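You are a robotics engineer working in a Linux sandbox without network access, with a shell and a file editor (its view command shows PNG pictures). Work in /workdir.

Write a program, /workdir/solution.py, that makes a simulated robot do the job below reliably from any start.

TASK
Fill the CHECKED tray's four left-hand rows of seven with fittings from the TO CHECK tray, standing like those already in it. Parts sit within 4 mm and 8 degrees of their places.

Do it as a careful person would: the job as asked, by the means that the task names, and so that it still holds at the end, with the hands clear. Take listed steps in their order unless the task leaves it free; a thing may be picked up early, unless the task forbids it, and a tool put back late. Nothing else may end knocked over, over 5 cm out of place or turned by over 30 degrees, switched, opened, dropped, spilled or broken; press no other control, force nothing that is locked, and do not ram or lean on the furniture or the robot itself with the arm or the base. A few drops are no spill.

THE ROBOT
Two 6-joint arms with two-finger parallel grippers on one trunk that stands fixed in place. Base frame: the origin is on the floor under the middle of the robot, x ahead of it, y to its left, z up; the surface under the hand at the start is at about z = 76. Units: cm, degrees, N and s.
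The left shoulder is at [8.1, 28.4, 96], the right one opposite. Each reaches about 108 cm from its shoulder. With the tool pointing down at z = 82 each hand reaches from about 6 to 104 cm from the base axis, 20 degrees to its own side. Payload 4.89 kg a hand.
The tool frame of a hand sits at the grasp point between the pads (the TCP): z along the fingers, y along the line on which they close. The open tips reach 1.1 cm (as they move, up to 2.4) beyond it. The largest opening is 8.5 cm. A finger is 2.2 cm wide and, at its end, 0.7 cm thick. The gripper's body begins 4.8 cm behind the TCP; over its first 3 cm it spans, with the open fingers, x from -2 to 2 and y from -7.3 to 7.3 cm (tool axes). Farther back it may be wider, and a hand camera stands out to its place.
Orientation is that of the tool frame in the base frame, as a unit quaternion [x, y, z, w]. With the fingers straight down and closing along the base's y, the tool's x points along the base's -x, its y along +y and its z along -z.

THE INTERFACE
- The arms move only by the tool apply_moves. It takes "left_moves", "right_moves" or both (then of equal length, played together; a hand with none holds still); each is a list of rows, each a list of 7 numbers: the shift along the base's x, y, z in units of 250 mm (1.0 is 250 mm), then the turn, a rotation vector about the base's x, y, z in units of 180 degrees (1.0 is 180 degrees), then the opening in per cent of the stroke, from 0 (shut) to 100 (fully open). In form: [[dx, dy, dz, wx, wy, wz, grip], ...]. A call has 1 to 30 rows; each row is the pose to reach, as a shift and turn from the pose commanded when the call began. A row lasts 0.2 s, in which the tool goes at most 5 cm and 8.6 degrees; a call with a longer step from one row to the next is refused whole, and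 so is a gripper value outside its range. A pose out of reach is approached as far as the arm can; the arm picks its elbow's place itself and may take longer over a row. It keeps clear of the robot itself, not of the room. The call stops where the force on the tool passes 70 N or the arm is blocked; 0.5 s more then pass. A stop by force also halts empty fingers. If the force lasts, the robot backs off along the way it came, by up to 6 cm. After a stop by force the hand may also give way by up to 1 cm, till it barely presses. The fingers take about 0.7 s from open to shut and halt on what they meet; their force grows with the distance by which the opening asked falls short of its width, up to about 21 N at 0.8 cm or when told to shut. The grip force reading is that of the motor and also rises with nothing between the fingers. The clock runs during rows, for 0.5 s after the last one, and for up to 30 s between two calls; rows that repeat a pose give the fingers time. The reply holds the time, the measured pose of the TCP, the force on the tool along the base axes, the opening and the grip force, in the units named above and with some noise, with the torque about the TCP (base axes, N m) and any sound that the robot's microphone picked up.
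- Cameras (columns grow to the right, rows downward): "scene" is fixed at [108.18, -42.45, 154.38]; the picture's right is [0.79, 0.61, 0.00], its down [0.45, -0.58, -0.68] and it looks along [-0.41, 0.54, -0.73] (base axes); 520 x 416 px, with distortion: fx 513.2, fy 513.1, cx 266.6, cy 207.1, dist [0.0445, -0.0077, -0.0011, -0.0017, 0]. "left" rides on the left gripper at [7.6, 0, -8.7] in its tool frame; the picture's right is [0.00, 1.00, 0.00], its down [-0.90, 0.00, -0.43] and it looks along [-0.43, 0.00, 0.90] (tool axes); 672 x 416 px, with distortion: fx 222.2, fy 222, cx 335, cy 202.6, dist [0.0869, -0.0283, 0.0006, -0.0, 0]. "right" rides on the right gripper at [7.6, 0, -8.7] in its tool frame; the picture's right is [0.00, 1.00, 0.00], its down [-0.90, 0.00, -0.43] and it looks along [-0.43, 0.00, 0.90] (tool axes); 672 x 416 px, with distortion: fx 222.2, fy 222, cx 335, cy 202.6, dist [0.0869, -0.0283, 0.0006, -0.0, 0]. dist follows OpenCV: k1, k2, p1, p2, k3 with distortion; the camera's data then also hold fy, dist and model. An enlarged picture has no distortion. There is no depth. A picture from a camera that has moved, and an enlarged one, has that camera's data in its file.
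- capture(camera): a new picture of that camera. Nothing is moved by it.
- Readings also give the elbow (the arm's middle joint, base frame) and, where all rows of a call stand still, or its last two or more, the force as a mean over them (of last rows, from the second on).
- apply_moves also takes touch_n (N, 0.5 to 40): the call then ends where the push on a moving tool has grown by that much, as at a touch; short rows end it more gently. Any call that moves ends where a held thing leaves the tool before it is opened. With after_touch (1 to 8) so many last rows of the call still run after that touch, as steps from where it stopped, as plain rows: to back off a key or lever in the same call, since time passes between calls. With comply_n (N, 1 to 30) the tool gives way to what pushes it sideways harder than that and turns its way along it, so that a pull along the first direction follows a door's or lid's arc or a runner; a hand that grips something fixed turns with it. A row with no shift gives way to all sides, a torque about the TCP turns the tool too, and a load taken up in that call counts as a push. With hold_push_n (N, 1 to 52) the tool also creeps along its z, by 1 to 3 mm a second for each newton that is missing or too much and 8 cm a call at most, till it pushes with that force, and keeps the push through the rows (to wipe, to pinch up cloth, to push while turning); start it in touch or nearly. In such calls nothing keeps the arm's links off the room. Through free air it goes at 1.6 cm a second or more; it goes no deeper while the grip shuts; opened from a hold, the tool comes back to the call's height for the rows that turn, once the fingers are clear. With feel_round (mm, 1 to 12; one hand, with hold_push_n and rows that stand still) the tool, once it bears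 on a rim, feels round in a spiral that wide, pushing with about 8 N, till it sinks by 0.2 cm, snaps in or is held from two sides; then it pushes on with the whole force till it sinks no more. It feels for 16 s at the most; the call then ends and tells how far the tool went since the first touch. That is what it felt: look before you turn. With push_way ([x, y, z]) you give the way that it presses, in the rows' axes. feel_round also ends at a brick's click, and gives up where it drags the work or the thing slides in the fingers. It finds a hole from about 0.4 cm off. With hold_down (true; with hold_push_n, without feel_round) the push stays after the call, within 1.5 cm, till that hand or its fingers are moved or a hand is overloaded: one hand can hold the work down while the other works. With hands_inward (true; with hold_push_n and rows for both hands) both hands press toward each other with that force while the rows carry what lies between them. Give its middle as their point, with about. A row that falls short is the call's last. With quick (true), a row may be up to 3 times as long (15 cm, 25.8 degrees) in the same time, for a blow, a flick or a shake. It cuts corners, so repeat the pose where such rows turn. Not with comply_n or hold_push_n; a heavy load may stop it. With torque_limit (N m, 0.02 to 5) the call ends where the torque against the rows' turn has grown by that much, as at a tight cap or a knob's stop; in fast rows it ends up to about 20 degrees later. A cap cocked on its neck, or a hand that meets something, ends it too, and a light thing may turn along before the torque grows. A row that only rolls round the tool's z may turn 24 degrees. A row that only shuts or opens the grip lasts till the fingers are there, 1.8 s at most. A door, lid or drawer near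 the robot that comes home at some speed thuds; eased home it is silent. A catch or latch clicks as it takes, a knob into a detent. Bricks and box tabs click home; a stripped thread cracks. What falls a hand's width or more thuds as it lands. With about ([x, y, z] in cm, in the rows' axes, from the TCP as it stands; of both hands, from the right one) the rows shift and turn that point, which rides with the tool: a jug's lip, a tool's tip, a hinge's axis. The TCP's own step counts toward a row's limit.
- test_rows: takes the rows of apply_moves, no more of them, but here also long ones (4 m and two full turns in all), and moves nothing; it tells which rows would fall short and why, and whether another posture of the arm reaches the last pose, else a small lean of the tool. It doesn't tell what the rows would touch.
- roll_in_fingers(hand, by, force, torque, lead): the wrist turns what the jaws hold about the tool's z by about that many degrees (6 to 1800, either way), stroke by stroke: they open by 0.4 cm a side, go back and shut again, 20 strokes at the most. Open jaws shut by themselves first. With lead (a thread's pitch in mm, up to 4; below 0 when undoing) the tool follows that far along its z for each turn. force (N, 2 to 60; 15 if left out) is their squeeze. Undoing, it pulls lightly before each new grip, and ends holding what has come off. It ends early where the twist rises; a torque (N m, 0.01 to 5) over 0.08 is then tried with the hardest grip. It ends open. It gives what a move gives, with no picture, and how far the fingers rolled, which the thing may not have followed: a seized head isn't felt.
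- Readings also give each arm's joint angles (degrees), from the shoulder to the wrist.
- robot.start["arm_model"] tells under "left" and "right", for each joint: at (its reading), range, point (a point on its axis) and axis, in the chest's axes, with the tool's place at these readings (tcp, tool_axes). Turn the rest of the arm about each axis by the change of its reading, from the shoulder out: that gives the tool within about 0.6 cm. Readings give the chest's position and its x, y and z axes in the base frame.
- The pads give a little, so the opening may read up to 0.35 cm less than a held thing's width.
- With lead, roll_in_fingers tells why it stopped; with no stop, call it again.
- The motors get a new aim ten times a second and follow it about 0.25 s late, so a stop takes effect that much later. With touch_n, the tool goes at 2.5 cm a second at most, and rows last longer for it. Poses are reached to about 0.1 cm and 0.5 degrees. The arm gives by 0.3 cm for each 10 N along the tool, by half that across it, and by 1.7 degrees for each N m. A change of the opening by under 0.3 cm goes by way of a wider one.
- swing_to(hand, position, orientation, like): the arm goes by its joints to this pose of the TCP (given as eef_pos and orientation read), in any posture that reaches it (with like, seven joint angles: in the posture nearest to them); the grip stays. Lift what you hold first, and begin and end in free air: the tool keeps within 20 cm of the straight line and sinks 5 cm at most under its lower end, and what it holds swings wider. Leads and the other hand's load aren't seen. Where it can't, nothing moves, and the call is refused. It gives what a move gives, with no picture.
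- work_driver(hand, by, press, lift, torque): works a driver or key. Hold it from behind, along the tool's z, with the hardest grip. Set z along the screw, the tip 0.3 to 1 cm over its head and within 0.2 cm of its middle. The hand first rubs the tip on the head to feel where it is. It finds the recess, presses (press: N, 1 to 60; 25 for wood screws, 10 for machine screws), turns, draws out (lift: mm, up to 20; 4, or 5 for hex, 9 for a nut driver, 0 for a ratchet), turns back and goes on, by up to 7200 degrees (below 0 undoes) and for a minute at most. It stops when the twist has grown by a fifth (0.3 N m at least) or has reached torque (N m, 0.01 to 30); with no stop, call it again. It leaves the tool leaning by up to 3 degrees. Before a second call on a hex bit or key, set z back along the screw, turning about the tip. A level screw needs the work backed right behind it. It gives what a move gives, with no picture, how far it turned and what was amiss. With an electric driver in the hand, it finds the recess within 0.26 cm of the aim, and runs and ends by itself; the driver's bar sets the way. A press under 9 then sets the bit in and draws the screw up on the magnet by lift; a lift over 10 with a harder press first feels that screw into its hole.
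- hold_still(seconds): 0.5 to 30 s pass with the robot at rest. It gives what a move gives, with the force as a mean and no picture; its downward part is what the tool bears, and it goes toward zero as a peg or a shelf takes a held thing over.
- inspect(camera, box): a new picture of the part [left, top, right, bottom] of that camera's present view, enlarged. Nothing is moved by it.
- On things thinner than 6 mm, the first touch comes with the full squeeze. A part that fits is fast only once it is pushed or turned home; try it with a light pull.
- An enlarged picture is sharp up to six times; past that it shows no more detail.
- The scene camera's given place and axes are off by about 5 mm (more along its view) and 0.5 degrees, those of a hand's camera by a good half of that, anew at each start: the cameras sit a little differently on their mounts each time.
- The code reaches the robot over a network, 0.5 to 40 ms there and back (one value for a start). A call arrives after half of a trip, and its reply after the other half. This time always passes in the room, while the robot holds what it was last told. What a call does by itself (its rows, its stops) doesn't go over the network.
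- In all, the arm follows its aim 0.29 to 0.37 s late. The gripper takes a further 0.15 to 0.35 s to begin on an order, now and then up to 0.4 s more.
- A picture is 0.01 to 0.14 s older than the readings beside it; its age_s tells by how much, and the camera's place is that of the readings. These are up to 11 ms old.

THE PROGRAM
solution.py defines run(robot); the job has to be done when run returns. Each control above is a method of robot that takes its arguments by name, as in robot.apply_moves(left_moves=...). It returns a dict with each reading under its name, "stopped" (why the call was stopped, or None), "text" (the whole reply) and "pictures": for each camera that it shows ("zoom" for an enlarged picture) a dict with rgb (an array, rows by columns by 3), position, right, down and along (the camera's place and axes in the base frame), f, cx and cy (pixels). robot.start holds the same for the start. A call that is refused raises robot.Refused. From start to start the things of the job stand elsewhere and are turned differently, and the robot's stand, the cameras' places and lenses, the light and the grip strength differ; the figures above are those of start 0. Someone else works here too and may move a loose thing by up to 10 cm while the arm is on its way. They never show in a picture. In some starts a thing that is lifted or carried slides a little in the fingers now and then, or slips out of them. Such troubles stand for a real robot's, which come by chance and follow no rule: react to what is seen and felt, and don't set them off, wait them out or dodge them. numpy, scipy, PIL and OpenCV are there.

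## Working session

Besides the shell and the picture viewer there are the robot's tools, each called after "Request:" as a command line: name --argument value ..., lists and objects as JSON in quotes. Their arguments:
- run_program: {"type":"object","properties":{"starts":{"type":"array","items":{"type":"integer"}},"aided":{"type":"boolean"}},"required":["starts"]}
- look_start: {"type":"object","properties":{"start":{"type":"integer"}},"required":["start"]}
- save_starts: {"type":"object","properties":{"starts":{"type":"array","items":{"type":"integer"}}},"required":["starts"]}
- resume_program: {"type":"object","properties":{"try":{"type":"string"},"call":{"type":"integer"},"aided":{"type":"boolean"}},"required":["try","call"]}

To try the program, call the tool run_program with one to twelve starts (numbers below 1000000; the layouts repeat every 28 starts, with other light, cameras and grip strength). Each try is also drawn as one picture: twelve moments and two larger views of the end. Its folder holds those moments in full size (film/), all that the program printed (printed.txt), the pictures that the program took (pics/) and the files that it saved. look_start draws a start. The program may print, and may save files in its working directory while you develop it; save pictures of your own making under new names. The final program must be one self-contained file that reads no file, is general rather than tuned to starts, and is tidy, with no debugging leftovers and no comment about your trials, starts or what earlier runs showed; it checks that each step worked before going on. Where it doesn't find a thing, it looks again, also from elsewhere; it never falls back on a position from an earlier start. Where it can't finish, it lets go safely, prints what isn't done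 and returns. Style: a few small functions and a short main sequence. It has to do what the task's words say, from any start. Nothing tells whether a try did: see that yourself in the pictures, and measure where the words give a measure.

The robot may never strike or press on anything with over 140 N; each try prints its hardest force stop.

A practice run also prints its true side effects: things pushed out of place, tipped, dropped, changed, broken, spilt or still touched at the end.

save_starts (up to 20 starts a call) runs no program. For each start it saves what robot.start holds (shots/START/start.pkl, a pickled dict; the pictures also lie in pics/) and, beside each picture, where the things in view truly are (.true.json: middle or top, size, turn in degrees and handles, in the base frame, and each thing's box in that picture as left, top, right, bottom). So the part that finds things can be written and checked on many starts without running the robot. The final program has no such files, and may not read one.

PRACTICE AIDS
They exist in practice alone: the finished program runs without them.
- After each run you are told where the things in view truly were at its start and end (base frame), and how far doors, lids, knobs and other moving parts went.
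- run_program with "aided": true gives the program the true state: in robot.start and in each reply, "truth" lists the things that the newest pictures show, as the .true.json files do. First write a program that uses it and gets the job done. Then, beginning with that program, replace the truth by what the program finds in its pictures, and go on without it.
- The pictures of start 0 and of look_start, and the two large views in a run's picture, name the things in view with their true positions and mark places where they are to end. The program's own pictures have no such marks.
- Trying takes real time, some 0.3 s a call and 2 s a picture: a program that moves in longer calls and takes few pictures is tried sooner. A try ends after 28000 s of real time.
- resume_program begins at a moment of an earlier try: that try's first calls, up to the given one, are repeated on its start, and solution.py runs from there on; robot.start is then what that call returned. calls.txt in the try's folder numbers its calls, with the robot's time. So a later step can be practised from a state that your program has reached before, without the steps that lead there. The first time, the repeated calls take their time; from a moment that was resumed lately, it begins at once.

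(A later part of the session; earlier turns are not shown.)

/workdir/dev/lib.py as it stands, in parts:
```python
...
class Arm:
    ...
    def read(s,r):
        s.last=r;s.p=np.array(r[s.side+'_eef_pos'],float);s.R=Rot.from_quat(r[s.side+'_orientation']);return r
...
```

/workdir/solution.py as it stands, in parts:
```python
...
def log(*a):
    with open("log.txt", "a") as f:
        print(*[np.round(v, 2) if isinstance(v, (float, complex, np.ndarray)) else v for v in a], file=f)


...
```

Request:
run_program --starts '[2,3,4,5,6,7,8,9,10,11,18,20]'

```text
start 2: the program ran to its end; ended at 380 s after 279 calls; force stops 0; side effects: source fitting is still touched; picture: runs/011_start2/film.png
truly, at the start (base frame, cm): brass fitting middle [83.0, -2.8, 80.7], turned 86.0 degrees; brass fitting middle [83.1, -6.5, 80.7], turned 35.0 degrees; brass fitting middle [83.1, -10.1, 80.7], turned 79.0 degrees; brass fitting middle [79.3, -10.2, 80.7], turned -77.0 degrees; brass fitting middle [61.0, -2.8, 80.7], turned -26.0 degrees; brass fitting middle [64.6, -2.7, 80.7], turned -150.0 degrees; brass fitting middle [68.3, -2.8, 80.7], turned 160.0 degrees; brass fitting middle [72.0, -2.7, 80.7], turned -28.0 degrees; brass fitting middle [75.7, -2.8, 80.7], turned -31.0 degrees; brass fitting middle [79.4, -2.8, 80.7], turned 144.0 degrees; brass fitting middle [60.9, -6.4, 80.7], turned -139.0 degrees; brass fitting middle [64.7, -6.4, 80.7], turned 159.0 degrees; brass fitting middle [68.3, -6.4, 80.7], turned -142.0 degrees; brass fitting middle [71.9, -6.4, 80.7], turned -85.0 degrees; brass fitting middle [75.6, -6.5, 80.7], turned 143.0 degrees; brass fitting middle [79.3, -6.5, 80.7], turned 144.0 degrees
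truly, at the end (base frame, cm): brass fitting middle [83.0, -2.8, 80.7], turned 86.0 degrees; brass fitting middle [83.1, -6.5, 80.7], turned 35.0 degrees; brass fitting middle [83.1, -10.1, 80.7], turned 79.0 degrees; brass fitting middle [79.3, -10.2, 80.7], turned -77.0 degrees; brass fitting middle [61.0, -2.8, 80.7], turned -26.0 degrees; brass fitting middle [64.6, -2.7, 80.7], turned -150.0 degrees; brass fitting middle [68.3, -2.8, 80.7], turned 160.0 degrees; brass fitting middle [72.0, -2.7, 80.7], turned -28.0 degrees; brass fitting middle [75.7, -2.8, 80.7], turned -31.0 degrees; brass fitting middle [79.4, -2.8, 80.7], turned 144.0 degrees; brass fitting middle [60.9, -6.4, 80.7], turned -139.0 degrees; brass fitting middle [64.7, -6.4, 80.7], turned 159.0 degrees; brass fitting middle [68.3, -6.4, 80.7], turned -142.0 degrees; brass fitting middle [71.9, -6.4, 80.7], turned -85.0 degrees; brass fitting middle [75.6, -6.5, 80.7], turned 143.0 degrees; brass fitting middle [79.3, -6.5, 80.7], turned 144.0 degrees
not done: would not go in

start 3: the program ran to its end; ended at 340 s after 246 calls; force stops 0; side effects: none; picture: runs/011_start3/film.png
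truly, at the start (base frame, cm): brass fitting middle [93.0, -7.8, 80.7], turned 86.0 degrees; brass fitting middle [93.1, -11.5, 80.7], turned 35.0 degrees; brass fitting middle [93.1, -15.1, 80.7], turned 79.0 degrees; brass fitting middle [89.3, -15.2, 80.7], turned -77.0 degrees; brass fitting middle [71.0, -7.8, 80.7], turned -26.0 degrees; brass fitting middle [74.6, -7.7, 80.7], turned -150.0 degrees; brass fitting middle [78.3, -7.8, 80.7], turned 160.0 degrees; brass fitting middle [82.0, -7.7, 80.7], turned -28.0 degrees; brass fitting middle [85.7, -7.8, 80.7], turned -31.0 degrees; brass fitting middle [89.4, -7.8, 80.7], turned 144.0 degrees; brass fitting middle [70.9, -11.4, 80.7], turned -139.0 degrees; brass fitting middle [74.7, -11.4, 80.7], turned 159.0 degrees; brass fitting middle [78.3, -11.4, 80.7], turned -142.0 degrees; brass fitting middle [81.9, -11.5, 80.7], turned -85.0 degrees; brass fitting middle [85.6, -11.5, 80.7], turned 143.0 degrees; brass fitting middle [89.3, -11.5, 80.7], turned 144.0 degrees
truly, at the end (base frame, cm): brass fitting middle [93.0, -7.8, 80.7], turned 86.0 degrees; brass fitting middle [93.1, -11.5, 80.7], turned 35.0 degrees; brass fitting middle [93.1, -15.1, 80.7], turned 79.0 degrees; brass fitting middle [89.3, -15.2, 80.7], turned -77.0 degrees; brass fitting middle [71.0, -7.8, 80.7], turned -26.0 degrees; brass fitting middle [74.6, -7.7, 80.7], turned -150.0 degrees; brass fitting middle [78.3, -7.8, 80.7], turned 160.0 degrees; brass fitting middle [82.0, -7.7, 80.7], turned -28.0 degrees; brass fitting middle [85.7, -7.8, 80.7], turned -31.0 degrees; brass fitting middle [89.4, -7.8, 80.7], turned 144.0 degrees; brass fitting middle [70.9, -11.4, 80.7], turned -139.0 degrees; brass fitting middle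 [74.7, -11.4, 80.7], turned 159.0 degrees; brass fitting middle [78.3, -11.4, 80.7], turned -142.0 degrees; brass fitting middle [81.9, -11.5, 80.7], turned -85.0 degrees; brass fitting middle [85.6, -11.5, 80.7], turned 143.0 degrees; brass fitting middle [89.3, -11.5, 80.7], turned 144.0 degrees

start 4: the program ran to its end; ended at 293 s after 218 calls; force stops 0; side effects: none; picture: runs/011_start4/film.png
truly, at the start (base frame, cm): brass fitting middle [83.0, 12.2, 80.7], turned 86.0 degrees; brass fitting middle [83.1, 8.5, 80.7], turned 35.0 degrees; brass fitting middle [83.1, 4.9, 80.7], turned 79.0 degrees; brass fitting middle [79.3, 4.8, 80.7], turned -77.0 degrees; brass fitting middle [61.0, 12.2, 80.7], turned -26.0 degrees; brass fitting middle [64.6, 12.3, 80.7], turned -150.0 degrees; brass fitting middle [68.3, 12.2, 80.7], turned 160.0 degrees; brass fitting middle [72.0, 12.3, 80.7], turned -28.0 degrees; brass fitting middle [75.7, 12.2, 80.7], turned -31.0 degrees; brass fitting middle [79.4, 12.2, 80.7], turned 144.0 degrees; brass fitting middle [60.9, 8.6, 80.7], turned -139.0 degrees; brass fitting middle [64.7, 8.6, 80.7], turned 159.0 degrees; brass fitting middle [68.3, 8.6, 80.7], turned -142.0 degrees; brass fitting middle [72.0, 8.6, 80.7], turned -85.0 degrees; brass fitting middle [75.6, 8.5, 80.7], turned 143.0 degrees; brass fitting middle [79.3, 8.5, 80.7], turned 144.0 degrees
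truly, at the end (base frame, cm): brass fitting middle [83.0, 12.2, 80.7], turned 86.0 degrees; brass fitting middle [83.1, 8.5, 80.7], turned 35.0 degrees; brass fitting middle [83.1, 4.9, 80.7], turned 79.0 degrees; brass fitting middle [79.3, 4.8, 80.7], turned -77.0 degrees; brass fitting middle [61.0, 12.2, 80.7], turned -26.0 degrees; brass fitting middle [64.6, 12.3, 80.7], turned -150.0 degrees; brass fitting middle [68.3, 12.2, 80.7], turned 160.0 degrees; brass fitting middle [72.0, 12.3, 80.7], turned -28.0 degrees; brass fitting middle [75.7, 12.2, 80.7], turned -31.0 degrees; brass fitting middle [79.4, 12.2, 80.7], turned 144.0 degrees; brass fitting middle [60.9, 8.6, 80.7], turned -139.0 degrees; brass fitting middle [64.7, 8.6, 80.7], turned 159.0 degrees; brass fitting middle [68.3, 8.6, 80.7], turned -142.0 degrees; brass fitting middle [72.0, 8.6, 80.7], turned -85.0 degrees; brass fitting middle [75.6, 8.5, 80.7], turned 143.0 degrees; brass fitting middle [79.3, 8.5, 80.7], turned 144.0 degrees

start 5: the program ran to its end; ended at 364 s after 264 calls; force stops 0; side effects: none; picture: runs/011_start5/film.png
truly, at the start (base frame, cm): brass fitting middle [83.0, -2.8, 80.7], turned 86.0 degrees; brass fitting middle [83.1, -6.5, 80.7], turned 35.0 degrees; brass fitting middle [83.1, -10.1, 80.7], turned 79.0 degrees; brass fitting middle [79.3, -10.2, 80.7], turned -77.0 degrees; brass fitting middle [61.0, -2.8, 80.7], turned -26.0 degrees; brass fitting middle [64.6, -2.7, 80.7], turned -150.0 degrees; brass fitting middle [68.3, -2.8, 80.7], turned 160.0 degrees; brass fitting middle [72.0, -2.7, 80.7], turned -28.0 degrees; brass fitting middle [75.7, -2.8, 80.7], turned -31.0 degrees; brass fitting middle [79.4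, -2.8, 80.7], turned 144.0 degrees; brass fitting middle [60.9, -6.4, 80.7], turned -139.0 degrees; brass fitting middle [64.7, -6.4, 80.7], turned 159.0 degrees; brass fitting middle [68.3, -6.4, 80.7], turned -142.0 degrees; brass fitting middle [71.9, -6.4, 80.7], turned -85.0 degrees; brass fitting middle [75.6, -6.5, 80.7], turned 143.0 degrees; brass fitting middle [79.3, -6.5, 80.7], turned 144.0 degrees
truly, at the end (base frame, cm): brass fitting middle [83.0, -2.8, 80.7], turned 86.0 degrees; brass fitting middle [83.1, -6.5, 80.7], turned 35.0 degrees; brass fitting middle [83.1, -10.1, 80.7], turned 79.0 degrees; brass fitting middle [79.3, -10.2, 80.7], turned -77.0 degrees; brass fitting middle [61.0, -2.8, 80.7], turned -26.0 degrees; brass fitting middle [64.6, -2.7, 80.7], turned -150.0 degrees; brass fitting middle [68.3, -2.8, 80.7], turned 160.0 degrees; brass fitting middle [72.0, -2.7, 80.7], turned -28.0 degrees; brass fitting middle [75.7, -2.8, 80.7], turned -31.0 degrees; brass fitting middle [79.4, -2.8, 80.7], turned 144.0 degrees; brass fitting middle [60.9, -6.4, 80.7], turned -139.0 degrees; brass fitting middle [64.7, -6.4, 80.7], turned 159.0 degrees; brass fitting middle [68.3, -6.4, 80.7], turned -142.0 degrees; brass fitting middle [71.9, -6.4, 80.7], turned -85.0 degrees; brass fitting middle [75.6, -6.5, 80.7], turned 143.0 degrees; brass fitting middle [79.3, -6.5, 80.7], turned 144.0 degrees

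start 6: the program ran to its end; ended at 309 s after 219 calls; force stops 0; side effects: none; picture: runs/011_start6/film.png
truly, at the start (base frame, cm): brass fitting middle [88.0, -7.8, 80.7], turned 86.0 degrees; brass fitting middle [88.1, -11.5, 80.7], turned 35.0 degrees; brass fitting middle [88.1, -15.1, 80.7], turned 79.0 degrees; brass fitting middle [84.3, -15.2, 80.7], turned -77.0 degrees; brass fitting middle [66.0, -7.8, 80.7], turned -26.0 degrees; brass fitting middle [69.6, -7.7, 80.7], turned -150.0 degrees; brass fitting middle [73.3, -7.8, 80.7], turned 160.0 degrees; brass fitting middle [77.0, -7.7, 80.7], turned -28.0 degrees; brass fitting middle [80.7, -7.8, 80.7], turned -31.0 degrees; brass fitting middle [84.4, -7.8, 80.7], turned 144.0 degrees; brass fitting middle [65.9, -11.4, 80.7], turned -139.0 degrees; brass fitting middle [69.7, -11.4, 80.7], turned 159.0 degrees; brass fitting middle [73.3, -11.4, 80.7], turned -142.0 degrees; brass fitting middle [77.0, -11.4, 80.7], turned -85.0 degrees; brass fitting middle [80.6, -11.5, 80.7], turned 143.0 degrees; brass fitting middle [84.3, -11.5, 80.7], turned 144.0 degrees
truly, at the end (base frame, cm): brass fitting middle [88.0, -7.8, 80.7], turned 86.0 degrees; brass fitting middle [88.1, -11.5, 80.7], turned 35.0 degrees; brass fitting middle [88.1, -15.1, 80.7], turned 79.0 degrees; brass fitting middle [84.3, -15.2, 80.7], turned -77.0 degrees; brass fitting middle [66.0, -7.8, 80.7], turned -26.0 degrees; brass fitting middle [69.6, -7.7, 80.7], turned -150.0 degrees; brass fitting middle [73.3, -7.8, 80.7], turned 160.0 degrees; brass fitting middle [77.0, -7.7, 80.7], turned -28.0 degrees; brass fitting middle [80.7, -7.8, 80.7], turned -31.0 degrees; brass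 fitting middle [84.4, -7.8, 80.7], turned 144.0 degrees; brass fitting middle [65.9, -11.4, 80.7], turned -139.0 degrees; brass fitting middle [69.7, -11.4, 80.7], turned 159.0 degrees; brass fitting middle [73.3, -11.4, 80.7], turned -142.0 degrees; brass fitting middle [77.0, -11.4, 80.7], turned -85.0 degrees; brass fitting middle [80.6, -11.5, 80.7], turned 143.0 degrees; brass fitting middle [84.3, -11.5, 80.7], turned 144.0 degrees

start 7: the program ran to its end; ended at 344 s after 259 calls; force stops 0; side effects: none; picture: runs/011_start7/film.png
truly, at the start (base frame, cm): brass fitting middle [93.0, -2.8, 80.7], turned 86.0 degrees; brass fitting middle [93.1, -6.5, 80.7], turned 35.0 degrees; brass fitting middle [93.1, -10.1, 80.7], turned 79.0 degrees; brass fitting middle [89.3, -10.2, 80.7], turned -77.0 degrees; brass fitting middle [71.0, -2.8, 80.7], turned -26.0 degrees; brass fitting middle [74.6, -2.7, 80.7], turned -150.0 degrees; brass fitting middle [78.3, -2.8, 80.7], turned 160.0 degrees; brass fitting middle [82.0, -2.7, 80.7], turned -28.0 degrees; brass fitting middle [85.7, -2.8, 80.7], turned -31.0 degrees; brass fitting middle [89.4, -2.8, 80.7], turned 144.0 degrees; brass fitting middle [70.9, -6.4, 80.7], turned -139.0 degrees; brass fitting middle [74.7, -6.4, 80.7], turned 159.0 degrees; brass fitting middle [78.3, -6.4, 80.7], turned -142.0 degrees; brass fitting middle [81.9, -6.5, 80.7], turned -85.0 degrees; brass fitting middle [85.6, -6.5, 80.7], turned 143.0 degrees; brass fitting middle [89.3, -6.5, 80.7], turned 144.0 degrees
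truly, at the end (base frame, cm): brass fitting middle [93.0, -2.8, 80.7], turned 86.0 degrees; brass fitting middle [93.1, -6.5, 80.7], turned 35.0 degrees; brass fitting middle [93.1, -10.1, 80.7], turned 79.0 degrees; brass fitting middle [89.3, -10.2, 80.7], turned -77.0 degrees; brass fitting middle [71.0, -2.8, 80.7], turned -26.0 degrees; brass fitting middle [74.6, -2.7, 80.7], turned -150.0 degrees; brass fitting middle [78.3, -2.8, 80.7], turned 160.0 degrees; brass fitting middle [82.0, -2.7, 80.7], turned -28.0 degrees; brass fitting middle [85.7, -2.8, 80.7], turned -31.0 degrees; brass fitting middle [89.4, -2.8, 80.7], turned 144.0 degrees; brass fitting middle [70.9, -6.4, 80.7], turned -139.0 degrees; brass fitting middle [74.7, -6.4, 80.7], turned 159.0 degrees; brass fitting middle [78.3, -6.4, 80.7], turned -142.0 degrees; brass fitting middle [81.9, -6.5, 80.7], turned -85.0 degrees; brass fitting middle [85.6, -6.5, 80.7], turned 143.0 degrees; brass fitting middle [89.3, -6.5, 80.7], turned 144.0 degrees

start 8: the program ran to its end; ended at 284 s after 213 calls; force stops 0; side effects: none; picture: runs/011_start8/film.png
truly, at the start (base frame, cm): brass fitting middle [83.0, 7.2, 80.7], turned 86.0 degrees; brass fitting middle [83.1, 3.5, 80.7], turned 35.0 degrees; brass fitting middle [83.1, -0.1, 80.7], turned 79.0 degrees; brass fitting middle [79.3, -0.2, 80.7], turned -77.0 degrees; brass fitting middle [61.0, 7.2, 80.7], turned -26.0 degrees; brass fitting middle [64.6, 7.3, 80.7], turned -150.0 degrees; brass fitting middle [68.3, 7.2, 80.7], turned 160.0 degrees; brass fitting middle [72.0, 7.3, 80.7], turned -28.0 degrees; brass fitting middle [75.7, 7.2, 80.7], turned -31.0 degrees; brass fitting middle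 [79.4, 7.2, 80.7], turned 144.0 degrees; brass fitting middle [60.9, 3.6, 80.7], turned -139.0 degrees; brass fitting middle [64.7, 3.6, 80.7], turned 159.0 degrees; brass fitting middle [68.3, 3.6, 80.7], turned -142.0 degrees; brass fitting middle [72.0, 3.6, 80.7], turned -85.0 degrees; brass fitting middle [75.6, 3.5, 80.7], turned 143.0 degrees; brass fitting middle [79.3, 3.5, 80.7], turned 144.0 degrees
truly, at the end (base frame, cm): brass fitting middle [83.0, 7.2, 80.7], turned 86.0 degrees; brass fitting middle [83.1, 3.5, 80.7], turned 35.0 degrees; brass fitting middle [83.1, -0.1, 80.7], turned 79.0 degrees; brass fitting middle [79.3, -0.2, 80.7], turned -77.0 degrees; brass fitting middle [61.0, 7.2, 80.7], turned -26.0 degrees; brass fitting middle [64.6, 7.3, 80.7], turned -150.0 degrees; brass fitting middle [68.3, 7.2, 80.7], turned 160.0 degrees; brass fitting middle [72.0, 7.3, 80.7], turned -28.0 degrees; brass fitting middle [75.7, 7.2, 80.7], turned -31.0 degrees; brass fitting middle [79.4, 7.2, 80.7], turned 144.0 degrees; brass fitting middle [60.9, 3.6, 80.7], turned -139.0 degrees; brass fitting middle [64.7, 3.6, 80.7], turned 159.0 degrees; brass fitting middle [68.3, 3.6, 80.7], turned -142.0 degrees; brass fitting middle [72.0, 3.6, 80.7], turned -85.0 degrees; brass fitting middle [75.6, 3.5, 80.7], turned 143.0 degrees; brass fitting middle [79.3, 3.5, 80.7], turned 144.0 degrees

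start 9: the program ran to its end; ended at 230 s after 181 calls; force stops 0; side effects: source fitting is still touched; picture: runs/011_start9/film.png
truly, at the start (base frame, cm): brass fitting middle [98.0, 12.2, 80.7], turned 86.0 degrees; brass fitting middle [98.1, 8.5, 80.7], turned 35.0 degrees; brass fitting middle [98.1, 4.9, 80.7], turned 79.0 degrees; brass fitting middle [94.3, 4.8, 80.7], turned -77.0 degrees; brass fitting middle [76.0, 12.2, 80.7], turned -26.0 degrees; brass fitting middle [79.6, 12.3, 80.7], turned -150.0 degrees; brass fitting middle [83.3, 12.2, 80.7], turned 160.0 degrees; brass fitting middle [87.0, 12.3, 80.7], turned -28.0 degrees; brass fitting middle [90.7, 12.2, 80.7], turned -31.0 degrees; brass fitting middle [94.4, 12.2, 80.7], turned 144.0 degrees; brass fitting middle [75.9, 8.6, 80.7], turned -139.0 degrees; brass fitting middle [79.7, 8.6, 80.7], turned 159.0 degrees; brass fitting middle [83.3, 8.6, 80.7], turned -142.0 degrees; brass fitting middle [87.0, 8.5, 80.7], turned -85.0 degrees; brass fitting middle [90.6, 8.5, 80.7], turned 143.0 degrees; brass fitting middle [94.3, 8.5, 80.7], turned 144.0 degrees
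truly, at the end (base frame, cm): brass fitting middle [98.0, 12.2, 80.7], turned 86.0 degrees; brass fitting middle [98.1, 8.5, 80.7], turned 35.0 degrees; brass fitting middle [98.1, 4.9, 80.7], turned 79.0 degrees; brass fitting middle [94.3, 4.8, 80.7], turned -77.0 degrees; brass fitting middle [76.0, 12.2, 80.7], turned -26.0 degrees; brass fitting middle [79.6, 12.3, 80.7], turned -150.0 degrees; brass fitting middle [83.3, 12.2, 80.7], turned 160.0 degrees; brass fitting middle [87.0, 12.3, 80.7], turned -28.0 degrees; brass fitting middle [90.7, 12.2, 80.7], turned -31.0 degrees; brass fitting middle [94.4, 12.2, 80.7], turned 144.0 degrees; brass fitting middle [75.9, 8.6, 80.7], turned -139.0 degrees; brass fitting middle [79.7, 8.6, 80.7], turned 159.0 degrees; brass fitting middle [83.3, 8.6, 80.7], turned -142.0 degrees; brass fitting middle [87.0, 8.5, 80.7], turned -85.0 degrees; brass fitting middle [90.6, 8.5, 80.7], turned 143.0 degrees; brass fitting middle [94.3, 8.5, 80.7], turned 144.0 degrees
not done: would not go in

start 10: the program ran to its end; ended at 333 s after 240 calls; force stops 0; side effects: none; picture: runs/011_start10/film.png
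truly, at the start (base frame, cm): brass fitting middle [78.0, -7.8, 80.7], turned 86.0 degrees; brass fitting middle [78.1, -11.5, 80.7], turned 35.0 degrees; brass fitting middle [78.1, -15.1, 80.7], turned 79.0 degrees; brass fitting middle [74.3, -15.2, 80.7], turned -77.0 degrees; brass fitting middle [56.0, -7.8, 80.7], turned -26.0 degrees; brass fitting middle [59.6, -7.7, 80.7], turned -150.0 degrees; brass fitting middle [63.3, -7.8, 80.7], turned 160.0 degrees; brass fitting middle [67.0, -7.7, 80.7], turned -28.0 degrees; brass fitting middle [70.7, -7.8, 80.7], turned -31.0 degrees; brass fitting middle [74.4, -7.8, 80.7], turned 144.0 degrees; brass fitting middle [55.9, -11.4, 80.7], turned -139.0 degrees; brass fitting middle [59.7, -11.4, 80.7], turned 159.0 degrees; brass fitting middle [63.3, -11.4, 80.7], turned -142.0 degrees; brass fitting middle [67.0, -11.4, 80.7], turned -85.0 degrees; brass fitting middle [70.6, -11.5, 80.7], turned 143.0 degrees; brass fitting middle [74.3, -11.5, 80.7], turned 144.0 degrees
truly, at the end (base frame, cm): brass fitting middle [78.0, -7.8, 80.7], turned 86.0 degrees; brass fitting middle [78.1, -11.5, 80.7], turned 35.0 degrees; brass fitting middle [78.1, -15.1, 80.7], turned 79.0 degrees; brass fitting middle [74.3, -15.2, 80.7], turned -77.0 degrees; brass fitting middle [56.0, -7.8, 80.7], turned -26.0 degrees; brass fitting middle [59.6, -7.7, 80.7], turned -150.0 degrees; brass fitting middle [63.3, -7.8, 80.7], turned 160.0 degrees; brass fitting middle [67.0, -7.7, 80.7], turned -28.0 degrees; brass fitting middle [70.7, -7.8, 80.7], turned -31.0 degrees; brass fitting middle [74.4, -7.8, 80.7], turned 144.0 degrees; brass fitting middle [55.9, -11.4, 80.7], turned -139.0 degrees; brass fitting middle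 [59.7, -11.4, 80.7], turned 159.0 degrees; brass fitting middle [63.3, -11.4, 80.7], turned -142.0 degrees; brass fitting middle [67.0, -11.4, 80.7], turned -85.0 degrees; brass fitting middle [70.6, -11.5, 80.7], turned 143.0 degrees; brass fitting middle [74.3, -11.5, 80.7], turned 144.0 degrees

start 11: the program ran to its end; ended at 351 s after 254 calls; force stops 0; side effects: none; picture: runs/011_start11/film.png
truly, at the start (base frame, cm): brass fitting middle [88.0, -2.8, 80.7], turned 86.0 degrees; brass fitting middle [88.1, -6.5, 80.7], turned 35.0 degrees; brass fitting middle [88.1, -10.1, 80.7], turned 79.0 degrees; brass fitting middle [84.3, -10.2, 80.7], turned -77.0 degrees; brass fitting middle [66.0, -2.8, 80.7], turned -26.0 degrees; brass fitting middle [69.6, -2.7, 80.7], turned -150.0 degrees; brass fitting middle [73.3, -2.8, 80.7], turned 160.0 degrees; brass fitting middle [77.0, -2.7, 80.7], turned -28.0 degrees; brass fitting middle [80.7, -2.8, 80.7], turned -31.0 degrees; brass fitting middle [84.4, -2.8, 80.7], turned 144.0 degrees; brass fitting middle [65.9, -6.4, 80.7], turned -139.0 degrees; brass fitting middle [69.7, -6.4, 80.7], turned 159.0 degrees; brass fitting middle [73.3, -6.4, 80.7], turned -142.0 degrees; brass fitting middle [76.9, -6.4, 80.7], turned -85.0 degrees; brass fitting middle [80.6, -6.5, 80.7], turned 143.0 degrees; brass fitting middle [84.3, -6.5, 80.7], turned 144.0 degrees
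truly, at the end (base frame, cm): brass fitting middle [88.0, -2.8, 80.7], turned 86.0 degrees; brass fitting middle [88.1, -6.5, 80.7], turned 35.0 degrees; brass fitting middle [88.1, -10.1, 80.7], turned 79.0 degrees; brass fitting middle [84.3, -10.2, 80.7], turned -77.0 degrees; brass fitting middle [66.0, -2.8, 80.7], turned -26.0 degrees; brass fitting middle [69.6, -2.7, 80.7], turned -150.0 degrees; brass fitting middle [73.3, -2.8, 80.7], turned 160.0 degrees; brass fitting middle [77.0, -2.7, 80.7], turned -28.0 degrees; brass fitting middle [80.7, -2.8, 80.7], turned -31.0 degrees; brass fitting middle [84.4, -2.8, 80.7], turned 144.0 degrees; brass fitting middle [65.9, -6.4, 80.7], turned -139.0 degrees; brass fitting middle [69.7, -6.4, 80.7], turned 159.0 degrees; brass fitting middle [73.3, -6.4, 80.7], turned -142.0 degrees; brass fitting middle [76.9, -6.4, 80.7], turned -85.0 degrees; brass fitting middle [80.6, -6.5, 80.7], turned 143.0 degrees; brass fitting middle [84.3, -6.5, 80.7], turned 144.0 degrees

start 18: the program ran to its end; ended at 340 s after 254 calls; force stops 0; side effects: none; picture: runs/011_start18/film.png
truly, at the start (base frame, cm): brass fitting middle [78.0, -7.8, 80.7], turned 86.0 degrees; brass fitting middle [78.1, -11.5, 80.7], turned 35.0 degrees; brass fitting middle [78.1, -15.1, 80.7], turned 79.0 degrees; brass fitting middle [74.3, -15.2, 80.7], turned -77.0 degrees; brass fitting middle [56.0, -7.8, 80.7], turned -26.0 degrees; brass fitting middle [59.6, -7.7, 80.7], turned -150.0 degrees; brass fitting middle [63.3, -7.8, 80.7], turned 160.0 degrees; brass fitting middle [67.0, -7.7, 80.7], turned -28.0 degrees; brass fitting middle [70.7, -7.8, 80.7], turned -31.0 degrees; brass fitting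 middle [74.4, -7.8, 80.7], turned 144.0 degrees; brass fitting middle [55.9, -11.4, 80.7], turned -139.0 degrees; brass fitting middle [59.7, -11.4, 80.7], turned 159.0 degrees; brass fitting middle [63.3, -11.4, 80.7], turned -142.0 degrees; brass fitting middle [66.9, -11.4, 80.7], turned -85.0 degrees; brass fitting middle [70.6, -11.5, 80.7], turned 143.0 degrees; brass fitting middle [74.3, -11.5, 80.7], turned 144.0 degrees
truly, at the end (base frame, cm): brass fitting middle [78.0, -7.8, 80.7], turned 86.0 degrees; brass fitting middle [78.1, -11.5, 80.7], turned 35.0 degrees; brass fitting middle [78.1, -15.1, 80.7], turned 79.0 degrees; brass fitting middle [74.3, -15.2, 80.7], turned -77.0 degrees; brass fitting middle [56.0, -7.8, 80.7], turned -26.0 degrees; brass fitting middle [59.6, -7.7, 80.7], turned -150.0 degrees; brass fitting middle [63.3, -7.8, 80.7], turned 160.0 degrees; brass fitting middle [67.0, -7.7, 80.7], turned -28.0 degrees; brass fitting middle [70.7, -7.8, 80.7], turned -31.0 degrees; brass fitting middle [74.4, -7.8, 80.7], turned 144.0 degrees; brass fitting middle [55.9, -11.4, 80.7], turned -139.0 degrees; brass fitting middle [59.7, -11.4, 80.7], turned 159.0 degrees; brass fitting middle [63.3, -11.4, 80.7], turned -142.0 degrees; brass fitting middle [66.9, -11.4, 80.7], turned -85.0 degrees; brass fitting middle [70.6, -11.5, 80.7], turned 143.0 degrees; brass fitting middle [74.3, -11.5, 80.7], turned 144.0 degrees

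start 20: the program ran to its end; ended at 303 s after 218 calls; force stops 0; side effects: none; picture: runs/011_start20/film.png
truly, at the start (base frame, cm): brass fitting middle [83.0, 12.2, 80.7], turned 86.0 degrees; brass fitting middle [83.1, 8.5, 80.7], turned 35.0 degrees; brass fitting middle [83.1, 4.9, 80.7], turned 79.0 degrees; brass fitting middle [79.3, 4.8, 80.7], turned -77.0 degrees; brass fitting middle [61.0, 12.2, 80.7], turned -26.0 degrees; brass fitting middle [64.6, 12.3, 80.7], turned -150.0 degrees; brass fitting middle [68.3, 12.2, 80.7], turned 160.0 degrees; brass fitting middle [72.0, 12.3, 80.7], turned -28.0 degrees; brass fitting middle [75.7, 12.2, 80.7], turned -31.0 degrees; brass fitting middle [79.4, 12.2, 80.7], turned 144.0 degrees; brass fitting middle [60.9, 8.6, 80.7], turned -139.0 degrees; brass fitting middle [64.7, 8.6, 80.7], turned 159.0 degrees; brass fitting middle [68.3, 8.6, 80.7], turned -142.0 degrees; brass fitting middle [72.0, 8.6, 80.7], turned -85.0 degrees; brass fitting middle [75.6, 8.5, 80.7], turned 143.0 degrees; brass fitting middle [79.3, 8.5, 80.7], turned 144.0 degrees
truly, at the end (base frame, cm): brass fitting middle [83.0, 12.2, 80.7], turned 86.0 degrees; brass fitting middle [83.1, 8.5, 80.7], turned 35.0 degrees; brass fitting middle [83.1, 4.9, 80.7], turned 79.0 degrees; brass fitting middle [79.3, 4.8, 80.7], turned -77.0 degrees; brass fitting middle [61.0, 12.2, 80.7], turned -26.0 degrees; brass fitting middle [64.6, 12.3, 80.7], turned -150.0 degrees; brass fitting middle [68.3, 12.2, 80.7], turned 160.0 degrees; brass fitting middle [72.0, 12.3, 80.7], turned -28.0 degrees; brass fitting middle [75.7, 12.2, 80.7], turned -31.0 degrees; brass fitting middle [79.4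, 12.2, 80.7], turned 144.0 degrees; brass fitting middle [60.9, 8.6, 80.7], turned -139.0 degrees; brass fitting middle [64.7, 8.6, 80.7], turned 159.0 degrees; brass fitting middle [68.3, 8.6, 80.7], turned -142.0 degrees; brass fitting middle [72.0, 8.6, 80.7], turned -85.0 degrees; brass fitting middle [75.6, 8.5, 80.7], turned 143.0 degrees; brass fitting middle [79.3, 8.5, 80.7], turned 144.0 degrees
```

```bash
cd /workdir; cat > dev/sum.py <<'E'
import sys,glob,re
for d in sorted(glob.glob(f'runs/{sys.argv[1]}_start*'),key=lambda d:int(d.split('start')[1])):
    L=open(d+'/log.txt').read().split('\n');print('==',d,'ins',sum(l.startswith('  in') for l in L),'cycles',sum(l.startswith('cycle') for l in L),[l[6:11] for l in L if l.startswith('trays')])
    c=0
    for l in L:
        if l.startswith('cycle'): c+=1
        if l.startswith('  grip'): g=l.split()[1]
        odd=False
        if l.startswith('  held') and 'lost' not in l:
            w=l.split();odd=abs(complex(w[2]).real)>.13 or float(w[3])<.85 or w[4]=='None' or abs(complex(w[4]).real)>.1 or abs(float(w[1])-1.58)>.08
        if l.startswith('  in'):
            w=l.split();odd=.12<abs(float(w[3]))<1.05 or float(w[3])>1.25
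        if odd or re.match('STOP|TROUBLE|SHORT|not done|end|  NO',l): print('  c',c,'grip@',g if c else '',l[:170].replace('; the commanded pose is now the measured one',''))
E
python3 dev/sum.py 011
```

```text
== runs/011_start2 ins 39 cycles 12 ['right']
  c 12 grip@ 314.1 TROUBLE would not go in 377.1 [ 60.38 -14.55  85.54] 1.59 []
  c 12 grip@ 314.1 not done: would not go in
== runs/011_start3 ins 14 cycles 12 ['right']
  c 5 grip@ 147.8 STOP stopped in row 1 (right hand): the held thing left the tool 9 150.0 [74.03  8.03 90.72] 0.0
  c 5 grip@ 147.8 TROUBLE the arm did not get where it was sent 150.0 [74.03  8.03 90.72] 0.0 []
  c 12 grip@ 304.7 end 44 27 {(2, 0)}
== runs/011_start4 ins 15 cycles 12 ['left ']
  c 12 grip@ 265.6 end 41 27 {(3, 0)}
== runs/011_start5 ins 21 cycles 12 ['right']
  c 1 grip@ 59.6   in (0.05-0.02j) (0.04-0.11j) 0.27 [-0.2  0.3  0. ] True
  c 12 grip@ 325.5 end 41 28 set()
== runs/011_start6 ins 12 cycles 12 ['right']
  c 7 grip@ 179.1 STOP stopped in row 1 (right hand): the held thing left the tool 12 181.2 [57.9  10.85 90.76] 0.0
  c 7 grip@ 179.1 TROUBLE the arm did not get where it was sent 181.2 [57.9  10.85 90.76] 0.0 []
  c 12 grip@ 276.1 end 44 27 {(3, 5)}
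== runs/011_start7 ins 18 cycles 12 ['right']
  c 12 grip@ 308.8 end 42 28 set()
== runs/011_start8 ins 11 cycles 12 ['left ']
  c 11 grip@ 243.0 STOP stopped in row 1 (left hand): the held thing left the tool 10 245.1 [81.64 23.42 90.76] 0.0
  c 11 grip@ 243.0 TROUBLE the arm did not get where it was sent 245.1 [81.64 23.42 90.76] 0.0 []
  c 12 grip@ 254.8 end 42 27 {(3, 1)}
== runs/011_start9 ins 23 cycles 6 ['left ']
  c 6 grip@ 144.3   in (0.02-0.02j) (0.02-0.06j) 0.35 [-0.3 -0.2  0.4] True
  c 6 grip@ 144.3   in (0.03+0.02j) (-0.03-0.04j) 0.34 [-0.2 -0.3  0.4] True
  c 6 grip@ 144.3   in (0.22-0.05j) (0.08+0.01j) 0.36 [-0.6  0.2  0.7] True
  c 6 grip@ 144.3   in (-0.01+0.21j) (-0.01+0.19j) 1.55 [-0.7 -0.2  0.8] True
  c 6 grip@ 144.3   in (-0.1+0.12j) (-0.11+0.11j) 1.53 [ 0.  -0.9  1. ] True
  c 6 grip@ 144.3   in (-0.19-0j) (-0.19-0j) 1.52 [0.4 0.2 1.1] True
  c 6 grip@ 144.3   in (-0.13-0.18j) (-0.13-0.15j) 1.51 [ 0.4 -1.1  0.3] True
  c 6 grip@ 144.3   in (0.11-0.17j) (0.06-0.09j) 0.38 [-0.4 -0.1  1. ] True
  c 6 grip@ 144.3   in (0.38-0.02j) (0.32-0.05j) 1.51 [ 0.8 -1.2  1.2] True
  c 6 grip@ 144.3   in (0.25+0.2j) (0.24+0.17j) 1.53 [ 1.6 -0.1  0.9] True
  c 6 grip@ 144.3   in (0.09+0.3j) (0.08+0.32j) 1.53 [0.9 0.1 1.4] True
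  c 6 grip@ 144.3   in (-0.13+0.35j) (-0.16+0.33j) 1.55 [0.5 0.3 1.7] True
  c 6 grip@ 144.3   in (-0.31+0.16j) (-0.28+0.12j) 1.52 [-0.1 -0.1  2.1] True
  c 6 grip@ 144.3   in (-0.37+0.01j) (-0.37+0.01j) 1.53 [ 0.8 -0.1  1.3] True
  c 6 grip@ 144.3   in (-0.28-0.26j) (-0.19-0.28j) 1.51 [-0.4 -0.2  0. ] True
  c 6 grip@ 144.3   in (-0.1-0.29j) (-0.1-0.29j) 1.49 [-0.3  0.   0.4] True
  c 6 grip@ 144.3   in (0.09-0.35j) (0.11-0.35j) 1.46 [1.  0.4 0.8] True
  c 6 grip@ 144.3   in (0.27-0.22j) (0.23-0.21j) 0.39 [0.9 0.  1.1] True
  c 6 grip@ 144.3 TROUBLE would not go in 227.1 [97.49  1.53 84.75] 1.55 []
  c 6 grip@ 144.3 not done: would not go in
== runs/011_start10 ins 15 cycles 12 ['right']
  c 12 grip@ 293.1 end 42 28 set()
== runs/011_start11 ins 13 cycles 12 ['right']
  c 6 grip@ 168.2   in (0.01+0.02j) 0.1j 0.25 [ 0.2 -0.3  0.4] True
  c 12 grip@ 316.9 end 44 28 set()
== runs/011_start18 ins 14 cycles 12 ['right']
  c 12 grip@ 308.0 end 42 28 set()
== runs/011_start20 ins 12 cycles 12 ['left ']
  c 8 grip@ 199.4   in (-0+0j) (-0.07+0.13j) 0.25 [ 0.9 -1.5  0.5] True
  c 11 grip@ 262.2 STOP stopped in row 1 (left hand): the held thing left the tool 9 264.4 [67.41 28.49 90.62] 0.0
  c 11 grip@ 262.2 TROUBLE the arm did not get where it was sent 264.4 [67.41 28.49 90.62] 0.0 []
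  c 12 grip@ 275.9 end 43 26 {(3, 1), (3, 0)}
```

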